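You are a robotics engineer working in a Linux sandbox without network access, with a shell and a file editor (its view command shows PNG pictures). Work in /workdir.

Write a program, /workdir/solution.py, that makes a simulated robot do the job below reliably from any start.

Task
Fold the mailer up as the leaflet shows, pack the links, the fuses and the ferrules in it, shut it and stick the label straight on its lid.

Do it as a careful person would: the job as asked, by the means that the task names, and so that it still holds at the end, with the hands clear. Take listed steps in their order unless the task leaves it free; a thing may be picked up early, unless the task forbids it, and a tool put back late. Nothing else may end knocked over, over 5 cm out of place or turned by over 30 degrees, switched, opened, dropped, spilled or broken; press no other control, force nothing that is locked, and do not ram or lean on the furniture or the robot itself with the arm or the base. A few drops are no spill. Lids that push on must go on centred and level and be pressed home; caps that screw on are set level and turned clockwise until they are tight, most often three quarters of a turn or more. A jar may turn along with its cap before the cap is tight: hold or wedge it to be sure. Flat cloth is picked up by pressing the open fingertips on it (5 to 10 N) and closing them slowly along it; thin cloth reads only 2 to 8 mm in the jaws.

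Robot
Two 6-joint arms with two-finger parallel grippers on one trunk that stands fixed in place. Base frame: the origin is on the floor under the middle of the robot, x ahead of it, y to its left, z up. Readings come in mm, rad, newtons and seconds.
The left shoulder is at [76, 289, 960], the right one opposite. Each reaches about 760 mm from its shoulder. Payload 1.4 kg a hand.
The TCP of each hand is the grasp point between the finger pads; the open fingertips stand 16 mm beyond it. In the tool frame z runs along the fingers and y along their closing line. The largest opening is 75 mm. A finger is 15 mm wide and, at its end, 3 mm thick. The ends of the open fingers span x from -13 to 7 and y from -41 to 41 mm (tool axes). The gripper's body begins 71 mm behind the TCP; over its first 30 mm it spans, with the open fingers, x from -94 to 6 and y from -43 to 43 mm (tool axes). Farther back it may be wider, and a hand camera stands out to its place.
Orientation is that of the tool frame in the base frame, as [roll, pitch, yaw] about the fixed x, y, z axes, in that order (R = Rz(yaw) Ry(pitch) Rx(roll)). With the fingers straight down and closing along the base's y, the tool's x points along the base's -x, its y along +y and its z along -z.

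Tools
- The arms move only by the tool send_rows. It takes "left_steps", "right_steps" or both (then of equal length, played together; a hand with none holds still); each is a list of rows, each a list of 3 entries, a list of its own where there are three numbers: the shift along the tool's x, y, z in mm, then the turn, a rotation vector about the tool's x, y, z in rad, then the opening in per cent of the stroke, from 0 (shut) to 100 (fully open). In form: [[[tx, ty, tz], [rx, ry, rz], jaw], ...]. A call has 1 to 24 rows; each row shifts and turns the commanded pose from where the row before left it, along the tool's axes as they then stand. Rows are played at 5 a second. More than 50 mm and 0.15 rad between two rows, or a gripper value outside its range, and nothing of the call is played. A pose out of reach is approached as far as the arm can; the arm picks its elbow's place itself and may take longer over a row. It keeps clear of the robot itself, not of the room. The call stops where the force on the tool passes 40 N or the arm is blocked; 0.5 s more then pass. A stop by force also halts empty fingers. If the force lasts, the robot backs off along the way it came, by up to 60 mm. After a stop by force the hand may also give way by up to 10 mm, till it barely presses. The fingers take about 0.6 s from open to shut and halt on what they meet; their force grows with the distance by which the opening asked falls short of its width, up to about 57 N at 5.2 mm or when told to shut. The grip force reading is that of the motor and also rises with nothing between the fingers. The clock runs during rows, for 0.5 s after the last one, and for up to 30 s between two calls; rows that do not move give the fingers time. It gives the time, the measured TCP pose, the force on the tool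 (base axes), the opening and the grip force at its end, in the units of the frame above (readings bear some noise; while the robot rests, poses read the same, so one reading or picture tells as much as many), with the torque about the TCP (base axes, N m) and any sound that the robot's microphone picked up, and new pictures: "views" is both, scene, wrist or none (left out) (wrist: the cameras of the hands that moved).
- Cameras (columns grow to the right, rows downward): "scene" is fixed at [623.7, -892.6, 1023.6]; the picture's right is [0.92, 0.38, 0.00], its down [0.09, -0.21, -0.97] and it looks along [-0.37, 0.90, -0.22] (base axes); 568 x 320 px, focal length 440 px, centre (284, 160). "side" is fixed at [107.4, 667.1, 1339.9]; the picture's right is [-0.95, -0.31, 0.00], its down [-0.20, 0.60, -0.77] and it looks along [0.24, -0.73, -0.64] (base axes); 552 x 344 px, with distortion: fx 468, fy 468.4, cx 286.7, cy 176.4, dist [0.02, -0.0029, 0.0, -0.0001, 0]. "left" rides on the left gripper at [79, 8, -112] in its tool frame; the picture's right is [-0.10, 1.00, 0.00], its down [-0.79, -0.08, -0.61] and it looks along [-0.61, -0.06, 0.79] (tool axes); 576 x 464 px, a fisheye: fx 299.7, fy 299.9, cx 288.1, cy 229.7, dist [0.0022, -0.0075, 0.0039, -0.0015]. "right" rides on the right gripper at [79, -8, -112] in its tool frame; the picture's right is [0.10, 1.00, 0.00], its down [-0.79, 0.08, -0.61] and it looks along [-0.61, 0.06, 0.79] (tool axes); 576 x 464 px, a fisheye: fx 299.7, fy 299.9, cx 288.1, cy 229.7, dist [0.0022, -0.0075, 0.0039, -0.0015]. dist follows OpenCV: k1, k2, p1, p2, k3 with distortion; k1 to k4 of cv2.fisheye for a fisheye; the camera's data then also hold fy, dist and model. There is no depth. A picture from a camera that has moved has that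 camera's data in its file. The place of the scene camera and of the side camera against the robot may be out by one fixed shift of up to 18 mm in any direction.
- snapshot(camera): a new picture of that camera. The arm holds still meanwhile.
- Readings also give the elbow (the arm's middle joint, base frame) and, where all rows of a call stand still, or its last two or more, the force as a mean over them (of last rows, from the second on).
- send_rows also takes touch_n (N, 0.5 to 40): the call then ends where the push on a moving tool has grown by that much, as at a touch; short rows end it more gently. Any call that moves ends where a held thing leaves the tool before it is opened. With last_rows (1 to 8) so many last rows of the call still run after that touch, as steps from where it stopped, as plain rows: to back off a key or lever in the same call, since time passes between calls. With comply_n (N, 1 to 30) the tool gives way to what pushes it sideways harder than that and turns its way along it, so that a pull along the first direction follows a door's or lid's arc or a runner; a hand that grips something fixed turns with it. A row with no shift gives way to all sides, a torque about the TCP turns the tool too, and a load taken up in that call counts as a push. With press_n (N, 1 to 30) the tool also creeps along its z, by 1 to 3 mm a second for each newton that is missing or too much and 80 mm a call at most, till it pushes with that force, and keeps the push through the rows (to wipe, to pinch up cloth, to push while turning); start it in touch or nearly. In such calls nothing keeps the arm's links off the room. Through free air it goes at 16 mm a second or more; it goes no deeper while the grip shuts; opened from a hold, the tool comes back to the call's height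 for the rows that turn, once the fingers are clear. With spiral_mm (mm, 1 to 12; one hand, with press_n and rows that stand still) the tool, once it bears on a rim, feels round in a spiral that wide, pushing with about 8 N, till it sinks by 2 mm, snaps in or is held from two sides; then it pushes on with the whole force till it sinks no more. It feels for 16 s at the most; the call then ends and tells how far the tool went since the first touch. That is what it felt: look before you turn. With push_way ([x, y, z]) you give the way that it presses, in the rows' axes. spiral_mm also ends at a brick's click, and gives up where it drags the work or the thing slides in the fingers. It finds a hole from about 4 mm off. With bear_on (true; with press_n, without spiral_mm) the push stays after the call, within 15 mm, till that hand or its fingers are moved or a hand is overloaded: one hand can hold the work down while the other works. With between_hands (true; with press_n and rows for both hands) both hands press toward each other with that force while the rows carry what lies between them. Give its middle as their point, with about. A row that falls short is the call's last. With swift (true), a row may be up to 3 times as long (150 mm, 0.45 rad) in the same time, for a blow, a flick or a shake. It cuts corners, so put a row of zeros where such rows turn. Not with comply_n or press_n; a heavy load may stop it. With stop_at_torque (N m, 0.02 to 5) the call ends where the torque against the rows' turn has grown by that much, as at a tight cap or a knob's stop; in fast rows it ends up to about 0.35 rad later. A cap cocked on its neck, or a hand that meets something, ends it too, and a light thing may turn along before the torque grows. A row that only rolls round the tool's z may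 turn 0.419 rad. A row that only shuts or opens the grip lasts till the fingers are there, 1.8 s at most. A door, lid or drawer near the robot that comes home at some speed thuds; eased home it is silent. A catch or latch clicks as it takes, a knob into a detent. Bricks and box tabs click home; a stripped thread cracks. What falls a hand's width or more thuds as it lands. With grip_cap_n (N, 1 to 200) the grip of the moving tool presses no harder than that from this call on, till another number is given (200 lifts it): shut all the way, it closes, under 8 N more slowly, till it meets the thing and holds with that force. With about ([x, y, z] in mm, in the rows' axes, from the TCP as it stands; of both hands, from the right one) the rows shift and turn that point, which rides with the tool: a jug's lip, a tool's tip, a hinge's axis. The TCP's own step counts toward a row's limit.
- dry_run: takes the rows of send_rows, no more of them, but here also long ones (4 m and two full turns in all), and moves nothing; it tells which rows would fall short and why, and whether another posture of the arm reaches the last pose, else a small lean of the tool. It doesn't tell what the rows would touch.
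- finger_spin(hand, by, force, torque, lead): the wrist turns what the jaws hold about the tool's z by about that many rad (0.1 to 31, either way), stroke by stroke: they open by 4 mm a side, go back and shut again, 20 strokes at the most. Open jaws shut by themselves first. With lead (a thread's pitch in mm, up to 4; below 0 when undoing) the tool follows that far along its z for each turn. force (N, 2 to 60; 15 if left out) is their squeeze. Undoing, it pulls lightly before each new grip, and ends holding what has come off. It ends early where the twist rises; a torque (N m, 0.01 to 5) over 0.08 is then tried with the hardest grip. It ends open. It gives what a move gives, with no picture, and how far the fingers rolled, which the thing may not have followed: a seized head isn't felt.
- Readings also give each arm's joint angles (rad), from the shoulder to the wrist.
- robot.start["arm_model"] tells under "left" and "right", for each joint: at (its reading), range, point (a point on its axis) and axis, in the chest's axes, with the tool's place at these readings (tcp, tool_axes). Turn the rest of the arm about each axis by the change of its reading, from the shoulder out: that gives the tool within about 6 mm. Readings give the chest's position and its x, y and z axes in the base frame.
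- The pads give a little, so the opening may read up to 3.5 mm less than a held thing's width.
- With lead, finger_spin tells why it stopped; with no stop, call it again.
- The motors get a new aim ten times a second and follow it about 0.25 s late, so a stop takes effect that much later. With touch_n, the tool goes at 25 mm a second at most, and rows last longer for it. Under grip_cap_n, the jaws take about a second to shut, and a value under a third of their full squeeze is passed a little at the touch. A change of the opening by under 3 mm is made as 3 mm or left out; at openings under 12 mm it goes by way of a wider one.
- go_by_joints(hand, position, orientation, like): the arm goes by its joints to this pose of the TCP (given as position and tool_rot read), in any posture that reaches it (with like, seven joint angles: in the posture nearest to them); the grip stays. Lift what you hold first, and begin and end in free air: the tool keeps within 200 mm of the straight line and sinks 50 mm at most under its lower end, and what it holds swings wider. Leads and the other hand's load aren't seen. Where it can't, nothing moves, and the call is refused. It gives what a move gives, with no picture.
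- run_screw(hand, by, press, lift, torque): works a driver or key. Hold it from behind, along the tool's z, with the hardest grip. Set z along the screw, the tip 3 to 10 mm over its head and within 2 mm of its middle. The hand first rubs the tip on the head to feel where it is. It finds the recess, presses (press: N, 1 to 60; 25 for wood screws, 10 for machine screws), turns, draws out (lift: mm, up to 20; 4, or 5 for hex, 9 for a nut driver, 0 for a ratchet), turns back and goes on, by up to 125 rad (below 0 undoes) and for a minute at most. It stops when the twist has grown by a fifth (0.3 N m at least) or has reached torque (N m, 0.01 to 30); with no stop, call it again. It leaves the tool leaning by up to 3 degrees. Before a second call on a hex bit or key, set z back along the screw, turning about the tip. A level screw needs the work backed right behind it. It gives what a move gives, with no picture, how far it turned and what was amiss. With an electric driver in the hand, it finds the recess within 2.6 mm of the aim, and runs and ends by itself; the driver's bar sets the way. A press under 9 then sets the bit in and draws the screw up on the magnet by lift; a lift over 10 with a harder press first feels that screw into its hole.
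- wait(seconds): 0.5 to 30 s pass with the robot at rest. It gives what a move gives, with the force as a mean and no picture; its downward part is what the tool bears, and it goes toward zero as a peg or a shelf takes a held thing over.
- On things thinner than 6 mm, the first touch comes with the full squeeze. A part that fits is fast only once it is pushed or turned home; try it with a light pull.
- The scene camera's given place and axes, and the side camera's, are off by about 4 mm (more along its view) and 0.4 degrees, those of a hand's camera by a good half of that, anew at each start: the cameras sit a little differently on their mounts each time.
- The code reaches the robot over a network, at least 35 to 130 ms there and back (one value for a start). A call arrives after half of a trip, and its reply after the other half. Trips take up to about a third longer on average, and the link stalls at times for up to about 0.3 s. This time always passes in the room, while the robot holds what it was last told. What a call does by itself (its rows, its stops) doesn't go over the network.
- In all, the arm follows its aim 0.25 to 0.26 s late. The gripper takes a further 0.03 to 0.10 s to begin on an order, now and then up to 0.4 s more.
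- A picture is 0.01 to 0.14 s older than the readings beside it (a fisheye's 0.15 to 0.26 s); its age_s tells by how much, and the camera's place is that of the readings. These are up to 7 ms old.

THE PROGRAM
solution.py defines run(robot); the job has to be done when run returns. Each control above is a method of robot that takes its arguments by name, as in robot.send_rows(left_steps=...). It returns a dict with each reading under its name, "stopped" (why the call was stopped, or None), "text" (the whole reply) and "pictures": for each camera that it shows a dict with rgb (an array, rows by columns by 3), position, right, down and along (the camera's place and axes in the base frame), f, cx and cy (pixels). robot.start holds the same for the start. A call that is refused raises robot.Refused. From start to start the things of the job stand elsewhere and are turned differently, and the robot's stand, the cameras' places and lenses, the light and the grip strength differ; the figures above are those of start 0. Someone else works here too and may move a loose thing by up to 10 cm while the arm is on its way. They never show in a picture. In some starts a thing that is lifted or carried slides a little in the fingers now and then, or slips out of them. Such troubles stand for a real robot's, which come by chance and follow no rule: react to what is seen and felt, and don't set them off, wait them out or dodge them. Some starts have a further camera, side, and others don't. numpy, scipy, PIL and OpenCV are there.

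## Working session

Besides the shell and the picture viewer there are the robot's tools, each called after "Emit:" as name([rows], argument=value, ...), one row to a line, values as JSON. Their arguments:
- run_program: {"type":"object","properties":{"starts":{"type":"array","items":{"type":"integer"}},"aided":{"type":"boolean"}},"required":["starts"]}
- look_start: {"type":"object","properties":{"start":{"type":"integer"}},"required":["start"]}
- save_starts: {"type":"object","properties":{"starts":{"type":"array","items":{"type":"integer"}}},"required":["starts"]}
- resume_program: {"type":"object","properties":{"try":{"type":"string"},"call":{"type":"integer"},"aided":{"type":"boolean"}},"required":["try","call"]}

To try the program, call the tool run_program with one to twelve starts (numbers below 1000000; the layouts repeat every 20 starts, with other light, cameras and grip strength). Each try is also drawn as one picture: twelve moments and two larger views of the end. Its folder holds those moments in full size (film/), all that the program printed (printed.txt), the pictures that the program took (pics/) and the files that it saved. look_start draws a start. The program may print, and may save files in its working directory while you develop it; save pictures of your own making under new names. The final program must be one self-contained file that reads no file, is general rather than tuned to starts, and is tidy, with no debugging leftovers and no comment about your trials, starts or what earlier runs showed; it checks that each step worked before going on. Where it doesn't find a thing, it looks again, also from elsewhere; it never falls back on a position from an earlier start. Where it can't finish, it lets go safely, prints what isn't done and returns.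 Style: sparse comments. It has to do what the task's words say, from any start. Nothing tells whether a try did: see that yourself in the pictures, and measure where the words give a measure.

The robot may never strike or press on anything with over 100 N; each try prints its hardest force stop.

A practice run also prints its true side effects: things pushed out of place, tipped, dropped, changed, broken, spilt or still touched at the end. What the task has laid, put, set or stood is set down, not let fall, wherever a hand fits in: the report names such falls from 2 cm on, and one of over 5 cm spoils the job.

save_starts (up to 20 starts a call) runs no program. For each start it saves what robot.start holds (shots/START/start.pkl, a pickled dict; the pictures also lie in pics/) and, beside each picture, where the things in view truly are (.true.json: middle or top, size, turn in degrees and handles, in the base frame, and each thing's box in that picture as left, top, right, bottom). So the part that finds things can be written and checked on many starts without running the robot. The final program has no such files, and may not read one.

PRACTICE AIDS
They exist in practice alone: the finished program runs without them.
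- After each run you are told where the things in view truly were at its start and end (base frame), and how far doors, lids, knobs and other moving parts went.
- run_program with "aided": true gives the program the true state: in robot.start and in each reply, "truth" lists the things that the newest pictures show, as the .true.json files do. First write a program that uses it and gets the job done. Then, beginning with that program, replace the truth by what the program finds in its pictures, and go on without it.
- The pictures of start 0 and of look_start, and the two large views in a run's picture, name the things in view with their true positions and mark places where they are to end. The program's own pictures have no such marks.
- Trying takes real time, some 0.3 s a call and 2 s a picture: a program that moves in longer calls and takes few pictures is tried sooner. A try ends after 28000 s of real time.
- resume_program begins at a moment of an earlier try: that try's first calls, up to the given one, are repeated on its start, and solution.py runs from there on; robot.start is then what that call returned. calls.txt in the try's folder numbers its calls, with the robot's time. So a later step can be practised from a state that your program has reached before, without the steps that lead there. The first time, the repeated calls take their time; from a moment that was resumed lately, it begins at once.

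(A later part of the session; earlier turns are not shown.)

```bash
cd /workdir && cat x_dev.py b.py lg.sh r && cat steps.py
```

```text
import pickle, time, sys
np.set_printoptions(precision=1,suppress=True,linewidth=170)
CAL={(5, 'left'): [-0.0316, 0.0394, -0.0487, 0.0764, -0.0246, 0.0254], (5, 'right'): [-0.0056, -0.0014, 0.015, -0.0087, 0.0009, 0.0071], (16, 'left'): [0.0022, 0.0198, -0.0296, 0.0491, 0.0488, -0.0018], (16, 'right'): [-0.0058, -0.0256, 0.0434, -0.0517, -0.0282, -0.0335],(0,'left'):[0]*6,(0,'right'):[0]*6}
LOG=open('log.txt','w')
def log(*a): print(*a,file=LOG,flush=True)
def short(n): return n.replace('left ','L').replace('right ','R').replace(' wall','').replace('wall ','').replace(' ear','E').replace('lid ','').replace(' flap','')
class Dev(Rig):
    "truth for eyes"
    def __init__(s,robot,start,state=None):
        s.n=-1; s.states={}; s.things={}; s.angles={n:0 for n in PANELS}; s.box=np.eye(4); s.told={}; s.depth=0; s.keepon=0
        super().__init__(robot)
        s.hands={h:Hand(s,h) for h in HANDS}
        for h in HANDS: s.arms[h].offset=np.array(CAL[start,h]); s.arms[h].aim=Way(s.arms[h].tip(),75.)
        if state:
            d=pickle.loads(state); s.n=d['n']; s.things={**d['things'],**s.things}; s.box=d['M']
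            for h,a in s.arms.items():
                a.command=d['cmd'][h]; a.drag=d['ff'][h]; a.trim=d.get('trim',{h:np.zeros(6)})[h]; w=d['aim'][h]; a.aim=Way(w[0],w[1],np.r_[w[2],np.zeros(6-len(w[2]))],w[3])
            s.angles.update({n:s.things['mailer '+n]['now'] for n in PANELS if 'mailer '+n in s.things}); s.told=dict(s.angles)
        else: s.place()
        s.save()
    def take(s,r):
        super().take(r); s.n+=1; s.r=r
        for t in r.get('truth',[]): s.things[t['name']]=t
        for l in r.get('text','').split('\n'):
            if re.search('leant|heard|stopped in|out of reach|body',l): log('  !',s.n,l[:120])
        return r
    def state(s): return pickle.dumps(dict(n=s.n,things=s.things,M=s.box,cmd={h:a.command for h,a in s.arms.items()},ff={h:a.drag for h,a in s.arms.items()},trim={h:a.trim for h,a in s.arms.items()},aim={h:tuple(a.aim) for h,a in s.arms.items()}))
    def save(s):
        s.states[s.n]=s.state()
        if not hasattr(type(s.robot),'shot'): pickle.dump(s.states,open('states.pkl','wb'))
    def wait(s,t): super().wait(t); s.save()
    def snap(s,cam): s.take(s.robot.snapshot(camera=cam)); s.save(); s.report([],'snap')
    def move(s,paths,views='none',*a,**k):
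        f=sys._getframe(1)
        while f.f_code.co_name in ('move','reach'): f=f.f_back
        for h,P in paths.items():
            m=min(s.arms[h].joints(w)[1] for w in P)
            if m<0: log('  LIMIT',h,f.f_code.co_name,round(m,2))
        if s.keepon and not k.get('free'): views='wrist'
        s.depth+=1
        try: super().move(paths,views,*a,**k)
        finally:
            s.depth-=1
            if not s.depth: s.save(); s.report(paths,f.f_code.co_name)
        if hasattr(type(s.robot),'shot') and not s.depth and views!='none': s.robot.shot(f.f_code.co_name)
    def report(s,hands,tag):
        Mi=inv(s.box); txt=f'{s.n} {tag}'; m=s.things['mailer']; I=lambda v:','.join(str(int(round(x))) for x in v)
        for h in hands: a=s.arms[h]; txt+=f" {h[0]} e{I(Mi[:3,:3]@gap(a.aim.T,a.tip())[:3]*(1,SIDE[h],1))} F{I(a.force)}"
        if tag=='latch_side' or tag=='roll_side':
            h=list(hands)[0]; H=s.hands[h]; o,t,i=[s.things[f'mailer {h} {k}']['now'] for k in ('outer wall','wall top','inner wall')]
            txt+=f" tip{I(H.local())} palm{I(H.local(PALM))} w{H.arm.width:.0f} tab{83.1+71.1*cosd(o)+6.9*cosd(o+t)+72*cosd(o+t+i):.1f}"
        d=np.r_[apply(Mi,m['centre'])[:2],m['yaw']+90-math.degrees(yaw_of(s.box)),m['tilt'] or 0]
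        if abs(d).max()>1.6: txt+=' box'+I(d)
        for n in PANELS:
            a=s.things.get('mailer '+n,{}).get('now',0)
            if abs(a-s.told.get(n,0))>2.5: txt+=f' {short(n)}={a:.0f}'; s.told[n]=a
        for n in ('links','fuses','ferrules','label'):
            t=s.things.get(n)
            if t:
                d=np.r_[apply(Mi,t['centre']),t['yaw']-math.degrees(yaw_of(s.box)),t['tilt'] or 0]
                if abs(d-s.told.setdefault(n,d)).max()>2: txt+=f' {n}'+I(d); s.told[n]=d
        log(txt)
    def place(s): m=s.things['mailer']; s.box=flat(*m['centre'][:2],721.4,math.radians(m['yaw']+90))
    def look(s,hand=None,*names):
        for n in names:
            for cam in ('scene','side','left','right',0):
                if any(t['name']=='mailer '+n for t in s.r.get('truth',[])): break
                if not cam: log('STALE',n); break
                s.snap(cam)
        s.angles.update({n:s.things['mailer '+n]['now'] for n in PANELS if 'mailer '+n in s.things}); s.place(); s.save()
    def find(s,name,hand=None):
        t=s.things[name]; return flat(*t['centre'],math.radians(t['yaw']+90*(name=='label')))
    def need(s,name,lo,hi=999):
        a=s.angles[name]
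        if not lo<=a<=hi: raise Trouble(f'the {name} stands at {a:.0f} degrees')
        return a
def stepwise(g):
    "every way a call of its own, with pictures"
    g.keepon=1; old=g.move
    def move(paths,*a,**k):
        if len(paths)>1 or g.depth: return old(paths,*a,**k)
        (h,W),=paths.items(); last=None
        for w in W: old({h:[w]},*a,**k)
    g.move=move
import sys, pickle, glob, os
# b.py start "code" [run call]
src=''.join(open(f).read() for f in sorted(glob.glob('src/[a-f]_*.py')))+open('x_dev.py').read()
st=pickle.load(open(glob.glob(f'runs/{sys.argv[3]}*/states.pkl')[0],'rb'))[int(sys.argv[4])] if len(sys.argv)>3 else None
code=src+f'\nSTATE={st!r}\ndef run(robot):\n    g=job=Dev(robot,{sys.argv[1]},STATE); L,R=g.hands.values()\n    try:\n        '+sys.argv[2].replace('\n','\n        ')+'\n    except Trouble as e: log("TROUBLE",e)\n'
open('solution.py','w').write(code)
# stub run: catches slips and joint limits
import numpy as np
os.makedirs('/tmp/stub',exist_ok=True); start=pickle.load(open(f'shots/{sys.argv[1]}/start.pkl','rb')) if not st else None; os.chdir('/tmp/stub')
N={}; exec(compile(code.replace("raise Trouble(","log('stub',"),'solution.py','exec'),N)
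class Stub:
    shot=lambda s,t:0
    def __init__(s):
        s.T=dict(pickle.loads(st)['cmd']) if st else {h:N['read_pose'](start,h) for h in N['HANDS']}; s.j={h:75 for h in s.T}; s.start=s.r()
        if not st:
            import json; s.start['truth']=[t for f in glob.glob(f'/workdir/shots/{sys.argv[1]}/pics/*.true.json') for t in (lambda d:d if isinstance(d,list) else d['things'])(json.load(open(f)))]
    def r(s):
        d=dict(stopped=None,text='heard: click',pictures={})
        for h,T in s.T.items(): d.update({h+'_position':T[:3,3],h+'_tool_rot':N['Rotation'].from_matrix(T[:3,:3]).as_euler('xyz'),h+'_gripper_width':s.j[h],h+'_force':[0,0,0],h+'_moment':[0,0,0],h+'_grasp_force':0})
        return d
    def send_rows(s,**k):
        for h in s.T:
            for a,b,j in k.get(h+'_steps',[]): s.T[h]=s.T[h]@N['twist'](np.r_[a,b]); s.j[h]=j*.75
        return s.r()
    wait=snapshot=lambda s,**k:s.r()
N['run'](Stub())
print(''.join(l for l in open('log.txt') if 'LIMIT' in l)[:600],end='')
cat $(ls -d runs/* | tail -1)/log.txt | tr -s ' ' | sed 's/\[ /[/g' | cut -c1-${1:-150}
#!/bin/bash
cd /workdir; PYTHONPATH=/workdir:$PYTHONPATH python3 "$@"
def hold(g,h,u,v,back=0,out=40,cam=90,jaw=0,press=20,top=110,also={}):
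    w=lambda z,**k: g.way(h,(u,v,z),back,out,cam,jaw,**k)
    g.go({h:[w(top),w(12),w(1,step=4),w(2,force=(0,0,-press))],**also},'held')
def release(g,h,up=110):
    A=g.aim[h]; g.go({h:[A._replace(force=A.force*0,step=5),A._replace(T=pose((0,0,up))@A.T,force=A.force*0,step=20)]})
def flap(g,h,hinge,way,**base):
    e=np.array([*way,0.]); o=np.array([*hinge,0.])
    def at(a,r,n=0,push=0,load=0,s=0,**k):
        rad=e*cosd(a)+UP*sind(a); tan=UP*cosd(a)-e*sind(a)
        return g.way(h,o+rad*r+tan*n+s*np.array([abs(e[1]),abs(e[0]),0]),force=tan*push-rad*load,**{**base,**k})
    return at
def turned(g,W,point,axis,a,**k):
    return W._replace(T=g.M@screw(np.array(point,float),np.array(axis,float),D(a))@inv(g.M)@W.T,**k)
def side_hold(g,h,press=28,top=60,**k): hold(g,h,-8,145,0,40,90,60,press,top,**k)
def drag(g,x,y,yaw,u=20,v=180,out=15,press=7):
    goal=flat(x,y,721.4,D(yaw)); w=lambda h,z,**k: g.way(h,(u,v,z),0,out,180,**k)
    g.go({h:[w(h,90)] for h in HANDS}); g.go({h:[w(h,12),w(h,1,step=4),w(h,1.4,force=(0,0,-press))] for h in HANDS},'down')
    for i in range(3):
        d=gap(g.M,goal)
        if np.linalg.norm(d[:2])<6 and abs(d[5])<D(2): break
        P={}
        for h in HANDS:
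            W=g.aim[h]; T=goal@inv(g.M)@W.T; m=T[:3,3]-W.T[:3,3]; F=W.force+m/max(np.linalg.norm(m),8)*press*.5
            P[h]=(W,T,F,np.linalg.norm(m))
        n=max(p[3] for p in P.values())/9
        g.go({h:[W._replace(force=F),W._replace(T=T,force=F,step=m/n),W._replace(T=T)] for h,(W,T,F,m) in P.items()},'drag',views='wrist')
        g.look()
    g.go({h:[g.aim[h]._replace(force=np.zeros(3)),w(h,60)] for h in HANDS})
def edge_lift(g,h,hinge,way,length,a0,angles,lean,F,P=6,deep=15,more=lambda a:{},**k):
    "the finger's face takes the raised edge and carries it round; lean(a) in degrees, away from the hinge"
    o=OTHER[h]; at=flap(g,h,hinge,way,**k); key='out' if way[1] else 'back'; d=min(length*sind(a0),deep); half=2+.156*d
    def on(a,push=F,load=None,away=0,**kk):
        l=lean(a); w=a+l; psi=w-9
        r,n=(length-d*sind(w)+half*cosd(w),-1.4-d*cosd(w)-half*sind(w)) if psi<90 else (length-d,-4)
        return at(a,r+away,n,push,P*np.clip(1-psi/60,0,1) if load is None else load,**{key:l},**more(a),**kk)
    W=on(a0,0,0,10); low=d<deep
    g.go({h:[W._replace(T=pose((0,0,30+d))@W.T),W._replace(T=pose((0,0,5))@W.T,step=10),W._replace(step=2.5)]})
    g.go({h:[on(a0,-2*low,0,10),on(a0,-2*low,2,1,step=2.5),on(a0,-2*low)]+[on(a,step=7) for a in [a0+1]+angles]},'up',views='wrist')
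    return on
def side_way(g,h,o,t,i,r=42,lean=30,back=25,jaw=0,push=0,u=0,n=1.4,**k):
    "the inner fingertip on the inner wall, r from its crease, at these three crease angles"
    e=lambda a:np.array([0,cosd(a),sind(a)]); a=o+t+i
    p=np.array([u,83.1,0])+71.1*e(o)+6.9*e(o+t)+r*e(a)-n*e(a+90)
    return g.way(h,p,back,lean,180,jaw,-1,force=e(a+90)*push,**k)
def base_hold(g,h,press=24,top=60): hold(g,h,5,62,9,43,90,38,press,top)
def side_on(g,h,o,t,i,d,lean,back,push=1,**k):
    "the finger's face behind the inner wall's far edge, its tip d past the edge"
    e=lambda a:np.array([0,cosd(a),sind(a)]); a=o+t+i; f=99-lean
    E=np.array([0,83.1,0])+71.1*e(o)+6.9*e(o+t)+69*e(a)-1.4*e(a+90); m=max(a,f)
    return g.way(h,E-d*e(m)-2*e(m+90),back,lean,180,force=e(m+90)*push,**k)
def side_up(g,h):
    g.go({h:[g.way(h,(0,239,90),0,2)]})
    pin(g,h,(0,159),(0,1),71,to=68,P=11,follow=.35,back=0,out=2)
def side_up2(g,h,i0=15):
    d=min(69*sind(i0),20); W=side_on(g,h,0,0,i0,d,25,0,0); sh=lambda v,z,st: W._replace(T=pose(g.M[:3,:3]@(0,SIDE[h]*v,z))@W.T,step=st)
    g.go({h:[sh(25,30,20),sh(12,5,10),sh(10,1,3),sh(1,1,3)]})
    g.go({h:[side_on(g,h,*k,step=8) for k in ((2,8,i0+10,d,30,5),(12,10,i0+15,22,32,15),(30,10,i0+12,25,35,25),(55,8,i0+8,27,35,30),(80,8,i0+8,27,32,30),(92,10,i0+10,27,30,30))]},'stood',views='wrist')
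def side_w(g,h,a,r,lean,jaw,push=2.5,**k): return side_way(g,h,90,40,a-130,r,lean,30,jaw,push,step=7,**k)
def side_v(g,h,z,jaw,back=30,**k): return g.way(h,(0,79.7,z),back,0,180,jaw,**{'step':6,**k})
def side_down(g,h):
    g.go({h:[side_w(g,h,205,45,10,62),side_w(g,h,232,45,6,46)]},'down',views='wrist')
    g.go({h:[side_v(g,h,28,30),side_v(g,h,26,16)]},'near',views='wrist')
    g.go({h:[side_v(g,h,26,0)]*5},'squeezed',views='wrist',grip_cap_n=30)
def side_off(g,h): g.go({h:[side_v(g,h,26,30),side_v(g,h,26,45),side_v(g,h,110,45,step=15)]},'off',views='wrist')
def need(g,name,lo,hi=999):
    a=g.angle(name)
    if not lo<=a<=hi: log('FAILED',name,a); raise SystemExit('failed')
def ear_way(g,h,w,a,e,r,s,lean,az,cam,f=0,n=5,step=9,lift=0):
    "the tip behind an ear; the hand leans toward az (0 outward, 90 to the front)"
    e_=np.array([w*cosd(a),0,sind(a)]); m=np.array([-w*sind(a),0,cosd(a)]); V=np.array([0,1.,0])
    rad=V*cosd(e)+m*sind(e); tan=m*cosd(e)-V*sind(e); t=tand(lean)
    return g.way(h,np.array([51.5*w,79.9,lift])+e_*s+rad*r-tan*n,math.degrees(math.atan(t*sind(az))),math.degrees(math.atan(t*cosd(az))),cam,force=tan*f,step=step)
def shifted(g,h,W,u,v,z,step=20): return W._replace(T=pose(g.M[:3,:3]@(u,SIDE[h]*v,z))@W.T,step=step,force=W.force*0)
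EARS={1:((0,28,50,75,100,125,155),(46,48,51,51,46,40,38),(2,22,35,47,58,76,88),(180,185,188,188,182,180,180)),-1:((0,30,60,90,125,155),(45,45,45,42,34,26),(26,12,3,0,-5,-18),(90,90,90,90,90,82))}
def ear_at(g,h,w,a,e,r=31,f=0,**k):
    K=EARS[w]; W=ear_way(g,h,w,np.interp(e,(40,90,150),(90,min(a,88),78)),e,r,np.interp(e,(40,90,155),(5,14,11)),*[np.interp(e,K[0],x) for x in K[1:]],f,**k)
    return W._replace(force=W.force-UP*f*np.interp(e,(40,80),(.9,0)))
def ear2(g,h,w,secs=8,top=150):
    wall='front wall' if w<0 else 'back wall'; name=f'{h} {wall[:-5]} ear'; a=g.angle(wall); e0=g.angle(name); at=lambda *p,**k: ear_at(g,h,w,a,*p,**k)
    W=at(e0,38,n=20)
    g.go({h:[shifted(g,h,W,0,50,65,25),shifted(g,h,W,0,32,16),shifted(g,h,W,0,0,4,8)]})
    g.go({h:[at(e,r,2.3) for e,r in ((-12,38),(0,38),(20,38),(40,36),(60,33),(80,31),(100,30),(120,30),(138,30),(top,30)) if e>e0-5]},'ear2',views='wrist')
    g.wait(secs)
    g.go({h:[at(e) for e in (130,100,75)]+[shifted(g,h,at(75),0,30,10),shifted(g,h,at(75),0,60,70)]},'off',views='wrist')
def side_palm(g,h,forces=(12,22,32)):
    w=lambda z,jaw,F=0,**k: g.way(h,(20,79.7,z),38,0,180,jaw,force=(.2*F,0,-F),**{'step':5,**k})
    g.go({h:[side_v(g,h,26,15),w(22,15),w(11,13)]},'low',views='wrist'); g.at={h:(6,0,-87)}
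    g.go({h:[w(11,0)]*5},'light',views='wrist',grip_cap_n=8)
    for F in forces: g.go({h:[w(9,0,F)]*3},f'palm{F}',views='wrist'); log(g.local(h),g.r[h+'_gripper_width'])
    g.go({h:[w(9,0,F)]*5},'both',views='wrist',grip_cap_n=40)
    g.go({h:[w(11,0),w(11,20),w(26,20)]},'eased',views='wrist'); g.at={}
def nudge(g,h,w,top=95):
    wall='front wall' if w<0 else 'back wall'; a0=g.angle(wall)
    def at(a,f=0,gap=0,grow=0):
        s,v=(112,112) if w>0 else (48,55); t=np.array([-w*sind(a),0,cosd(a)])
        W=g.way(h,(w*(51.5+s*cosd(a)),v,s*sind(a)),*((0,58,180) if w>0 else (20,30,90)),force=t*f,step=10)
        return touch(g,W,h+' lid wing' if w>0 else wall,{wall:a},gap,grow)
    W=at(a0,0,10,8); A=lambda W: [shifted(g,h,W,0,50,20)] if w>0 else [shifted(g,h,W,0,20,60)]
    g.go({h:A(W)+[W,at(a0),at(85,.5+(w<0)*.5),at(top,.7+(w<0)*.9)]},'nudged',views='wrist')
    W=at(76,0,10,8); g.go({h:[at(85),W]+A(W)},'off',views='wrist')
def side_palm(g,h,forces=(10,20)):
    w=lambda z,jaw,F=0,**k: g.way(h,(20,79.7,z),38,0,180,jaw,force=(.2*F,0,-F),**{'step':5,**k})
    g.go({h:[side_v(g,h,30,15),w(28,15),w(23,13)]},'low',views='wrist'); g.at={h:(6,0,-80)}
    g.go({h:[w(23,0)]*5},'light',views='wrist',grip_cap_n=8)
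    for F in forces: g.go({h:[w(16,0,F)]*3},f'palm{F}',views='wrist'); log(g.local(h),g.r[h+'_gripper_width'])
    g.go({h:[w(16,0,F)]*5},'both',views='wrist',grip_cap_n=40)
    g.go({h:[w(19,0),w(19,20),w(28,20)]},'eased',views='wrist'); g.at={}
def side_all(g,h):
    side_up(g,h); g.look(); i0=g.angle(h+' inner wall')+g.angle(h+' wall top'); assert i0>8; side_up2(g,h,i0); g.look(); need(g,h+' outer wall',60)
    g.go({h:[side_w(g,h,150,42,26,75),side_w(g,h,181,45,16,75)]},'over',views='wrist'); side_down(g,h); side_palm(g,h); side_off(g,h)
def lid_at(g,h):
    at=flap(g,h,(51.5,0),(1,0),step=15)
    return lambda a,r,out,f=0,v=48,**k: at(a,r,-4,f,s=v,out=out,back=np.interp(a,(35,80,115,140),(30,0,0,-16)),**k)
def pin(g,h,hinge,way,length,to=60,P=9,follow=.5,fast=7,**k):
    o=OTHER[h]; H=g.aim[o]; at=flap(g,h,hinge,way,**k); key='out' if way[1] else 'back'; r=length+2
    g.go({h:[at(0,r+12,30),at(0,r+12,5,step=10),at(0,r+12,-1.4,step=2.5),at(0,r+12,-1.4,-5.5)]})
    g.go({h:[at(0,r+1,-1.4,-5,3,step=2.5)]+[at(0,r,-1.4,-5,P*f) for f in (.6,.8,1)],o:[H]*4+[H._replace(force=H.force+g.M[:3,:2]@(np.array(way)*(1,SIDE[h]))*3)]},'pinned')
    arc=lambda a,p,**kk: at(a,r,-1.4,1.5,p,**{key:k.get(key,0)+follow*max(a-8,0)},**kk)
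    g.go({h:[at(0,r,-1.4,0,P),arc(10,P,step=fast*.7)]+[arc(a,p,step=fast) for a,p in zip(np.linspace(10,to,4)[1:],(P,P*.8,P*.6))]},'creased',views='wrist')
    g.go({h:[arc(to,0),at(to,length+25,10,step=10,**{key:k.get(key,0)+follow*(to-8)})],o:[H]},'let',views='wrist')
def handle(g,h=L):
    o=OTHER[h]; k=dict(back=4,out=2)
    g.go({h:[g.way(h,(84,141,90),**k)],o:[g.way(o,(88,30,110),10,40,150)]})
    hold(g,o,88,30,10,40,150)
    pin(g,h,(84,79.9),(0,1),47,to=50,**k); need(g,h+' back ear',15)
def pinch(g,h=L):
    o=OTHER[h]; release(g,o,60); hold(g,o,-73,60,-5,36,102,0,press=18,top=60)
    at=flap(g,h,(92,79.9),(0,1),out=45,back=-24,step=8,jaw=40,pad=1)
    g.go({h:[at(0,62,45),at(0,60,4),at(0,44,3,step=5)]},'under')
    g.go({h:[at(a,r,-1.4,1.5) for a,r in ((14,41),(30,37),(45,32),(45,26))]+[at(45,26,-1.4,jaw=3)]+[at(45,26,0,jaw=0)]*3},'pinch',views='wrist',grip_cap_n=35)
def tilt(g,h=L,top=57):
    o=OTHER[h]; W=g.aim[h]._replace(T=g.tip(h))
    lift=lambda a,f=0: turned(g,W,(-51.5,0,0),(0,-1,0),a,step=12,force=g.M[:3,:3]@np.array([-sind(a),0,cosd(a)])*f)
    g.go({h:[lift(a,1.5) for a in (15,30,45,top)]},'tilt',views='wrist'); g.wait(6)
    g.go({h:[lift(42,.5),lift(28)]}); A=g.aim[o]; g.go({o:[A._replace(force=A.force*0),shifted(g,o,A,-10,25,50)]})
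    g.go({h:[lift(14),lift(0)],o:[g.way(o,(-60,140,80),0,45,95),g.way(o,(-3,158,60),0,45,90,70)]},'down',views='wrist'); need(g,'front wall',15)
    hold(g,o,-3,158,0,45,90,70,30,top=60)
def back_wall(g,h=L):
    W=g.aim[h]
    lift=lambda a,W=W,f=.5: turned(g,W,(51.5,0,0),(0,-1,0),a,step=12,force=g.M[:3,:3]@np.array([-sind(a),0,cosd(a)])*f)
    g.go({h:[lift(a) for a in (15,30,45,65)]},'65',views='wrist'); g.wait(5)
    g.go({h:[lift(42),lift(27,f=0),lift(27,f=0)._replace(jaw=30),lift(27,W._replace(T=W.T@pose((0,0,-45)),jaw=30),0)]},'rest',views='wrist'); need(g,'back wall',15)
def back_over(g,h=L,F=14):
    arc=lid_at(g,h); a0=g.angle('back wall')
    g.go({h:[g.way(h,(130,175,150),20,55,180),arc(a0+12,190,58,v=115),arc(a0-14,188,62,v=108),arc(a0-14,188,64)]},'behind')
    g.go({h:[arc(a,r,out,f) for a,r,out,f in ((a0,187,64,.5),(45,183,64,1),(65,174,64,1),(80,155,60,1),(100,130,50,1.5),(120,108,45,1.8))]},'120',views='wrist')
    g.look(); g.go({h:[arc(a,r,45,f,step=8) for a,r,f in ((130,80,2.5),(140,57,3.6))]},'140',views='wrist'); g.look(); need(g,'back wall',125)
    g.go({h:[arc(a,57,45,step=8)._replace(force=g.M[:3,:3]@(-.2*f,0,-f)) for a,f in ((146,F*.6),(154,F))]},'over',views='wrist')
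    g.wait(8); g.snap(h)
    g.go({h:[arc(a,r,out) for a,r,out in ((136,62,45),(118,100,50),(98,135,60),(74,140,60))]+[arc(66,140,60,v=160)]},'off',views='both')
def front_over(g,h=L,F=14):
    o=OTHER[h]; a0=g.angle('front wall')
    if g.aim[o].force[2]>-5: hold(g,o,-8,148,0,42,90,66,30,top=60)
    g.go({h:[g.way(h,(-30,200,130),0,20,130),g.way(h,(-110,150,110),2,0,90),g.way(h,(-118,-30,75),2,0,90)]})
    edge_lift(g,h,(-51.5,-35),(-1,0),71,a0,[a for a in (20,35,50,70,90) if a>a0+8],lambda a:np.interp(a,(20,55),(2,14)),2.5,P=4,cam=90,more=lambda a:dict(out=np.interp(a,(15,50),(0,22))))
    at=flap(g,h,(-51.5,-25),(-1,0),cam=90,step=10,back=8,out=25)
    g.look(); g.go({h:[at(a,57,-4,f) for a,f in ((100,2.7),(118,2.8),(140,3.4))]},'140',views='wrist'); g.look(); need(g,'front wall',125)
    g.go({h:[at(a,57,-4)._replace(force=g.M[:3,:3]@(.2*f,0,-f)) for a,f in ((146,F*.6),(154,F))]},'over',views='wrist')
    g.wait(8); g.snap(h)
    g.go({h:[at(a,57,-4) for a in (140,120,100,80,70)]+[shifted(g,h,at(68,57,-4),0,0,70)]},'off',views='wrist')
def walls(g):
    handle(g); g.look(); pinch(g); tilt(g); back_wall(g); g.look(); back_over(g); g.look()
    if g.M[0,3]<360: release(g,R,60); drag(g,370,g.M[1,3],0); g.look()
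    front_over(g); g.look()

def side_open(g,h):
    g.go({h:[side_w(g,h,155,42,28,j,2) for j in (0,10,20,30,40,50,60,70,75)]},'open',views='wrist')
    g.go({h:[side_w(g,h,181,45,16,75)]},'over',views='wrist'); need(g,h+' outer wall',70)

def side_open(g,h):
    w=lambda a,lean,jaw,f=2.5: side_way(g,h,92,12,a-104,42,lean,30,jaw,f,step=8)
    g.go({h:[w(146,8,0)]+[w(148,8,j) for j in (15,30,45,60,75)]},'open',views='wrist')
    g.go({h:[w(165,13,75),w(183,15,75)]},'over',views='wrist'); need(g,h+' outer wall',70)

def side_two(g,h,a,r,z,v=82,f=2.3,press=1.5,back=30):
    "inner fingertip on the inner wall, outer fingertip at (v, z) on the outer wall"
    e=lambda a:np.array([0,cosd(a),sind(a)]); p=np.array([0,81,78.])+r*e(a)-1.4*e(a+90); d=np.array([0,v,z])-p
    lean=math.degrees(math.atan(-d[2]/d[1]))
    return g.way(h,p,back,lean,180,min(75,np.linalg.norm(d)),-1,force=e(a+90)*f+(0,-press,0),step=7)
def side_roll(g,h):
    w=lambda a,lean,jaw,f=2.5: side_way(g,h,92,12,a-104,42,lean,30,jaw,f,step=8)
    g.go({h:[w(146,8,0)]+[w(148,8,j) for j in (15,30,45,60,75)]},'open',views='wrist')
    g.go({h:[w(160,28,75),side_two(g,h,170,42,62)]},'over',views='wrist'); need(g,h+' outer wall',80)
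    g.go({h:[side_two(g,h,185,43,60),side_two(g,h,205,45,53)]},'205',views='wrist')
    g.go({h:[side_two(g,h,232,46,39),side_two(g,h,250,48,31,press=1)]},'250',views='wrist')
    g.go({h:[side_v(g,h,28,13)]},'near',views='wrist')

def side_two(g,h,a,r,z,v=82,f=2.3,press=1.5,back=38,u=17):
    e=lambda a:np.array([0,cosd(a),sind(a)]); p=np.array([u,81,78.])+r*e(a)-1.4*e(a+90); d=np.array([u,v,z])-p
    return g.way(h,p,back,math.degrees(math.atan(-d[2]/d[1])),180,min(75,np.linalg.norm(d)),-1,force=e(a+90)*f+(0,-press,0),step=7)
def side_roll(g,h):
    w=lambda a,lean,jaw,f=2.5: side_way(g,h,92,12,a-104,42,lean,36,jaw,f,step=8,u=17)
    g.go({h:[w(146,8,0)]+[w(148,8,j) for j in (15,30,45,60,75)]},'open',views='wrist')
    g.go({h:[w(160,28,75),side_two(g,h,170,42,62)]},'over',views='wrist'); need(g,h+' outer wall',80)
    g.go({h:[side_two(g,h,*k) for k in ((185,43,60),(205,45,53),(232,46,41))]+[side_two(g,h,250,46,34,press=2)]},'250',views='wrist')
def side_palm(g,h,forces=(10,20,28),cap=8):
    w=lambda z,jaw,F=0,**k: g.way(h,(17,79.7,z),38,0,180,jaw,force=(.2*F,0,-F),**{'step':5,**k})
    g.go({h:[w(24,16)]},'low',views='wrist'); g.at={h:(6,0,-80)}
    g.go({h:[w(23,0)]*5},'light',views='wrist',grip_cap_n=cap); log(g.local(h),g.r[h+'_gripper_width'])
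    for F in forces: g.go({h:[w(17,0,F)]*3},f'palm{F}',views='wrist'); log(g.local(h),g.r[h+'_gripper_width'])
    g.go({h:[w(17,0,F)]*5},'both',views='wrist',grip_cap_n=40)
    g.go({h:[w(19,0),w(19,20),w(28,20)]},'eased',views='wrist'); g.at={}

def side_latch(g,h):
    def w(z,F,roll=0,jaw=14): return turned(g,g.way(h,(14,79.7,z),38,0,180,jaw,force=(0,-.22*F,-F),step=5),(0,SIDE[h]*79,74),(SIDE[h],0,0),roll)
    g.go({h:[w(24,0,0,15)]},'low',views='wrist'); g.at={h:(6,0,-88)}
    g.go({h:[w(17,0),w(16,6),w(16,6)]},'land',views='wrist')
    g.go({h:[w(16,6,r,22) for r in (7,12,17,17)]},'roll',views='wrist')
    g.go({h:[w(14,F,17,22) for F in (12,12,16,16)]},'palm',views='wrist'); ok='click' in g.r['text']
    g.go({h:[w(16,8,0,22),w(17,0,0,22),w(21,0,0,30),w(28,0,0,40)]},'eased',views='wrist'); g.at={}; side_off(g,h)
    return ok
def wall_hold(g,h,press=24):
    w=lambda z,**k: g.way(h,(0,78,76.4+z),5,40,90,50,**k)
    g.go({h:[w(50),w(14)]}); g.go({h:[w(0,step=4),w(0,force=(0,0,-5)),w(0,force=(0,-.25*press,-press))]},'held',views='wrist')
def second(g,h):
    ear2(g,h,1,top=150); g.look(); ear2(g,h,-1,top=150); g.look()
def side_all(g,h):
    side_up(g,h); g.look(); i0=g.angle(h+' inner wall')+g.angle(h+' wall top'); assert i0>8; side_up2(g,h,i0); g.look(); need(g,h+' outer wall',60)
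    side_roll(g,h); g.look(); log('LATCH',side_latch(g,h))
def sync(g,h):
    q=inverse(h,g.aim[h].T@inv(END))[0]; g.cmd[h]=forward(h,inverse(h,g.cmd[h])[0]+g.q(h)-(q-g.off[h])-np.array([0,.005,.004,0,0,0]))
def ear_at(g,h,w,a,e,r=31,f=0,low=1,**k):
    K=EARS[w]; s=np.interp(e,(-5,10,40,90,155),(9,5,5,14,11)) if low else 16
    W=ear_way(g,h,w,np.interp(e,(40,90,150),(90,min(a,88),78)) if low else 89,e,r,s,*[np.interp(e,K[0],x) for x in K[1:]],f,**k)
    return W._replace(force=W.force-UP*f*low*np.interp(e,(0,15,40,80),(0,.9,.9,0)))
def ear2(g,h,w,secs=8,top=150,low=1):
    wall='front wall' if w<0 else 'back wall'; name=f'{h} {wall[:-5]} ear'; a=g.angle(wall) if low else 89; e0=g.things['mailer '+name]['now']; at=lambda *p,**k: ear_at(g,h,w,a,*p,low=low,**k)
    W=at(e0,36,n=20)
    g.go({h:[shifted(g,h,W,0,50,65,25),shifted(g,h,W,0,32,16),shifted(g,h,W,0,0,4,8)]})
    g.go({h:[at(e,r,2.3) for e,r in ((-12,36),(0,36),(20,36),(40,35),(60,33),(80,31),(100,30),(120,30),(138,30),(top,30)) if e>e0-5]},'ear2',views='wrist')
    g.wait(secs)
    g.go({h:[at(e) for e in (130,100,75)]+[shifted(g,h,at(75),0,30,10),shifted(g,h,at(75),0,60,70)]},'off',views='wrist')
def second(g,h):
    ear2(g,h,1,low=0); g.look(); ear2(g,h,-1,low=0); g.look()
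def bear(g,h,F):
    W=g.aim[h]; way=rd(g.r,h)[:3,:3].T@g.M[:3,:3]@(0,-.2*SIDE[h],-1)
    g.r=g.robot.send_rows(**{h+'_steps':[[[0,0,0],[0,0,0],W.jaw/.75]]*3},press_n=F,push_way=list(unit(way)),bear_on=True,views='wrist'); g.n+=1; g.note()
    g.report([h],'bear',g.r['text'][-400:].replace('\n','|')); log(g.r['clock'])
def side_latch(g,h):
    def w(z,F,roll=0,jaw=14): return turned(g,g.way(h,(14,79.7,z),38,0,180,jaw,force=(0,-.2*F,-F),step=5),(0,SIDE[h]*79,74),(SIDE[h],0,0),roll)
    def show():
        T=inv(g.M)@g.tip(h); P=apply(T,(6,0,-88)); log('  palm',P.round(1),'roll %.1f'%math.degrees(math.atan2(T[1,2]*SIDE[h],-T[2,2])),g.r[h+'_gripper_width'],g.r[h+'_grasp_force'],g.r[OTHER[h]+'_force'])
    g.go({h:[w(24,0,0,15)]},'low',views='wrist'); g.at={h:(6,0,-88)}; show()
    g.go({h:[w(17,0),w(16,6),w(16,6)]},'land',views='wrist'); show()
    for roll in (22,27,32):
        g.go({h:[w(16,5,r,28) for r in (roll*.5,roll,roll)]},'roll',views='wrist'); show()
        g.go({h:[w(14,F,roll,28) for F in (12,12,16,16)]},'palm',views='wrist'); ok='click' in g.r['text']; show()
        if ok: break
    g.go({h:[w(16,8,5,28),w(17,0,0,28),w(21,0,0,30),w(28,0,0,40)]},'eased',views='wrist'); g.at={}; side_off(g,h)
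    return ok
def side_latch(g,h):
    V=79.7; S=SIDE[h]
    def w(z,F,roll=0,jaw=14,P=2.5): return turned(g,g.way(h,(14,V,z),38,0,180,jaw,force=(0,-P*(F>0),-F),step=5),(0,S*V,76),(S,0,0),roll)
    def palm(): T=inv(g.M)@g.tip(h); return apply(T,(6,0,-88)),T
    def show(): P,T=palm(); log('  palm',P.round(1),'roll %.1f'%math.degrees(math.atan2(T[1,2]*S,-T[2,2])),g.r[h+'_gripper_width'],g.r[h+'_grasp_force'],g.r[OTHER[h]+'_force'])
    g.go({h:[w(24,0,0,15)]},'low',views='wrist'); g.at={h:(6,0,-88)}; show()
    g.go({h:[w(17,0),w(16,6),w(16,6)]},'land',views='wrist'); show(); V=palm()[0][1]*S
    for foot in (4,6,8):
        g.extra={h:g.M[:3,:3]@(0,S*foot,0)}
        g.go({h:[w(16,6,r,28) for r in (5,9,9,9)]},'roll',views='wrist'); show()
        g.go({h:[w(14,F,9,28,3.5) for F in (12,12,16,16)]},'palm',views='wrist'); ok='click' in g.r['text']; show()
        if ok: break
    g.extra={}; g.go({h:[w(16,8,5,28),w(17,0,0,28),w(21,0,0,30),w(28,0,0,40)]},'eased',views='wrist'); g.at={}; side_off(g,h)
    return ok
```

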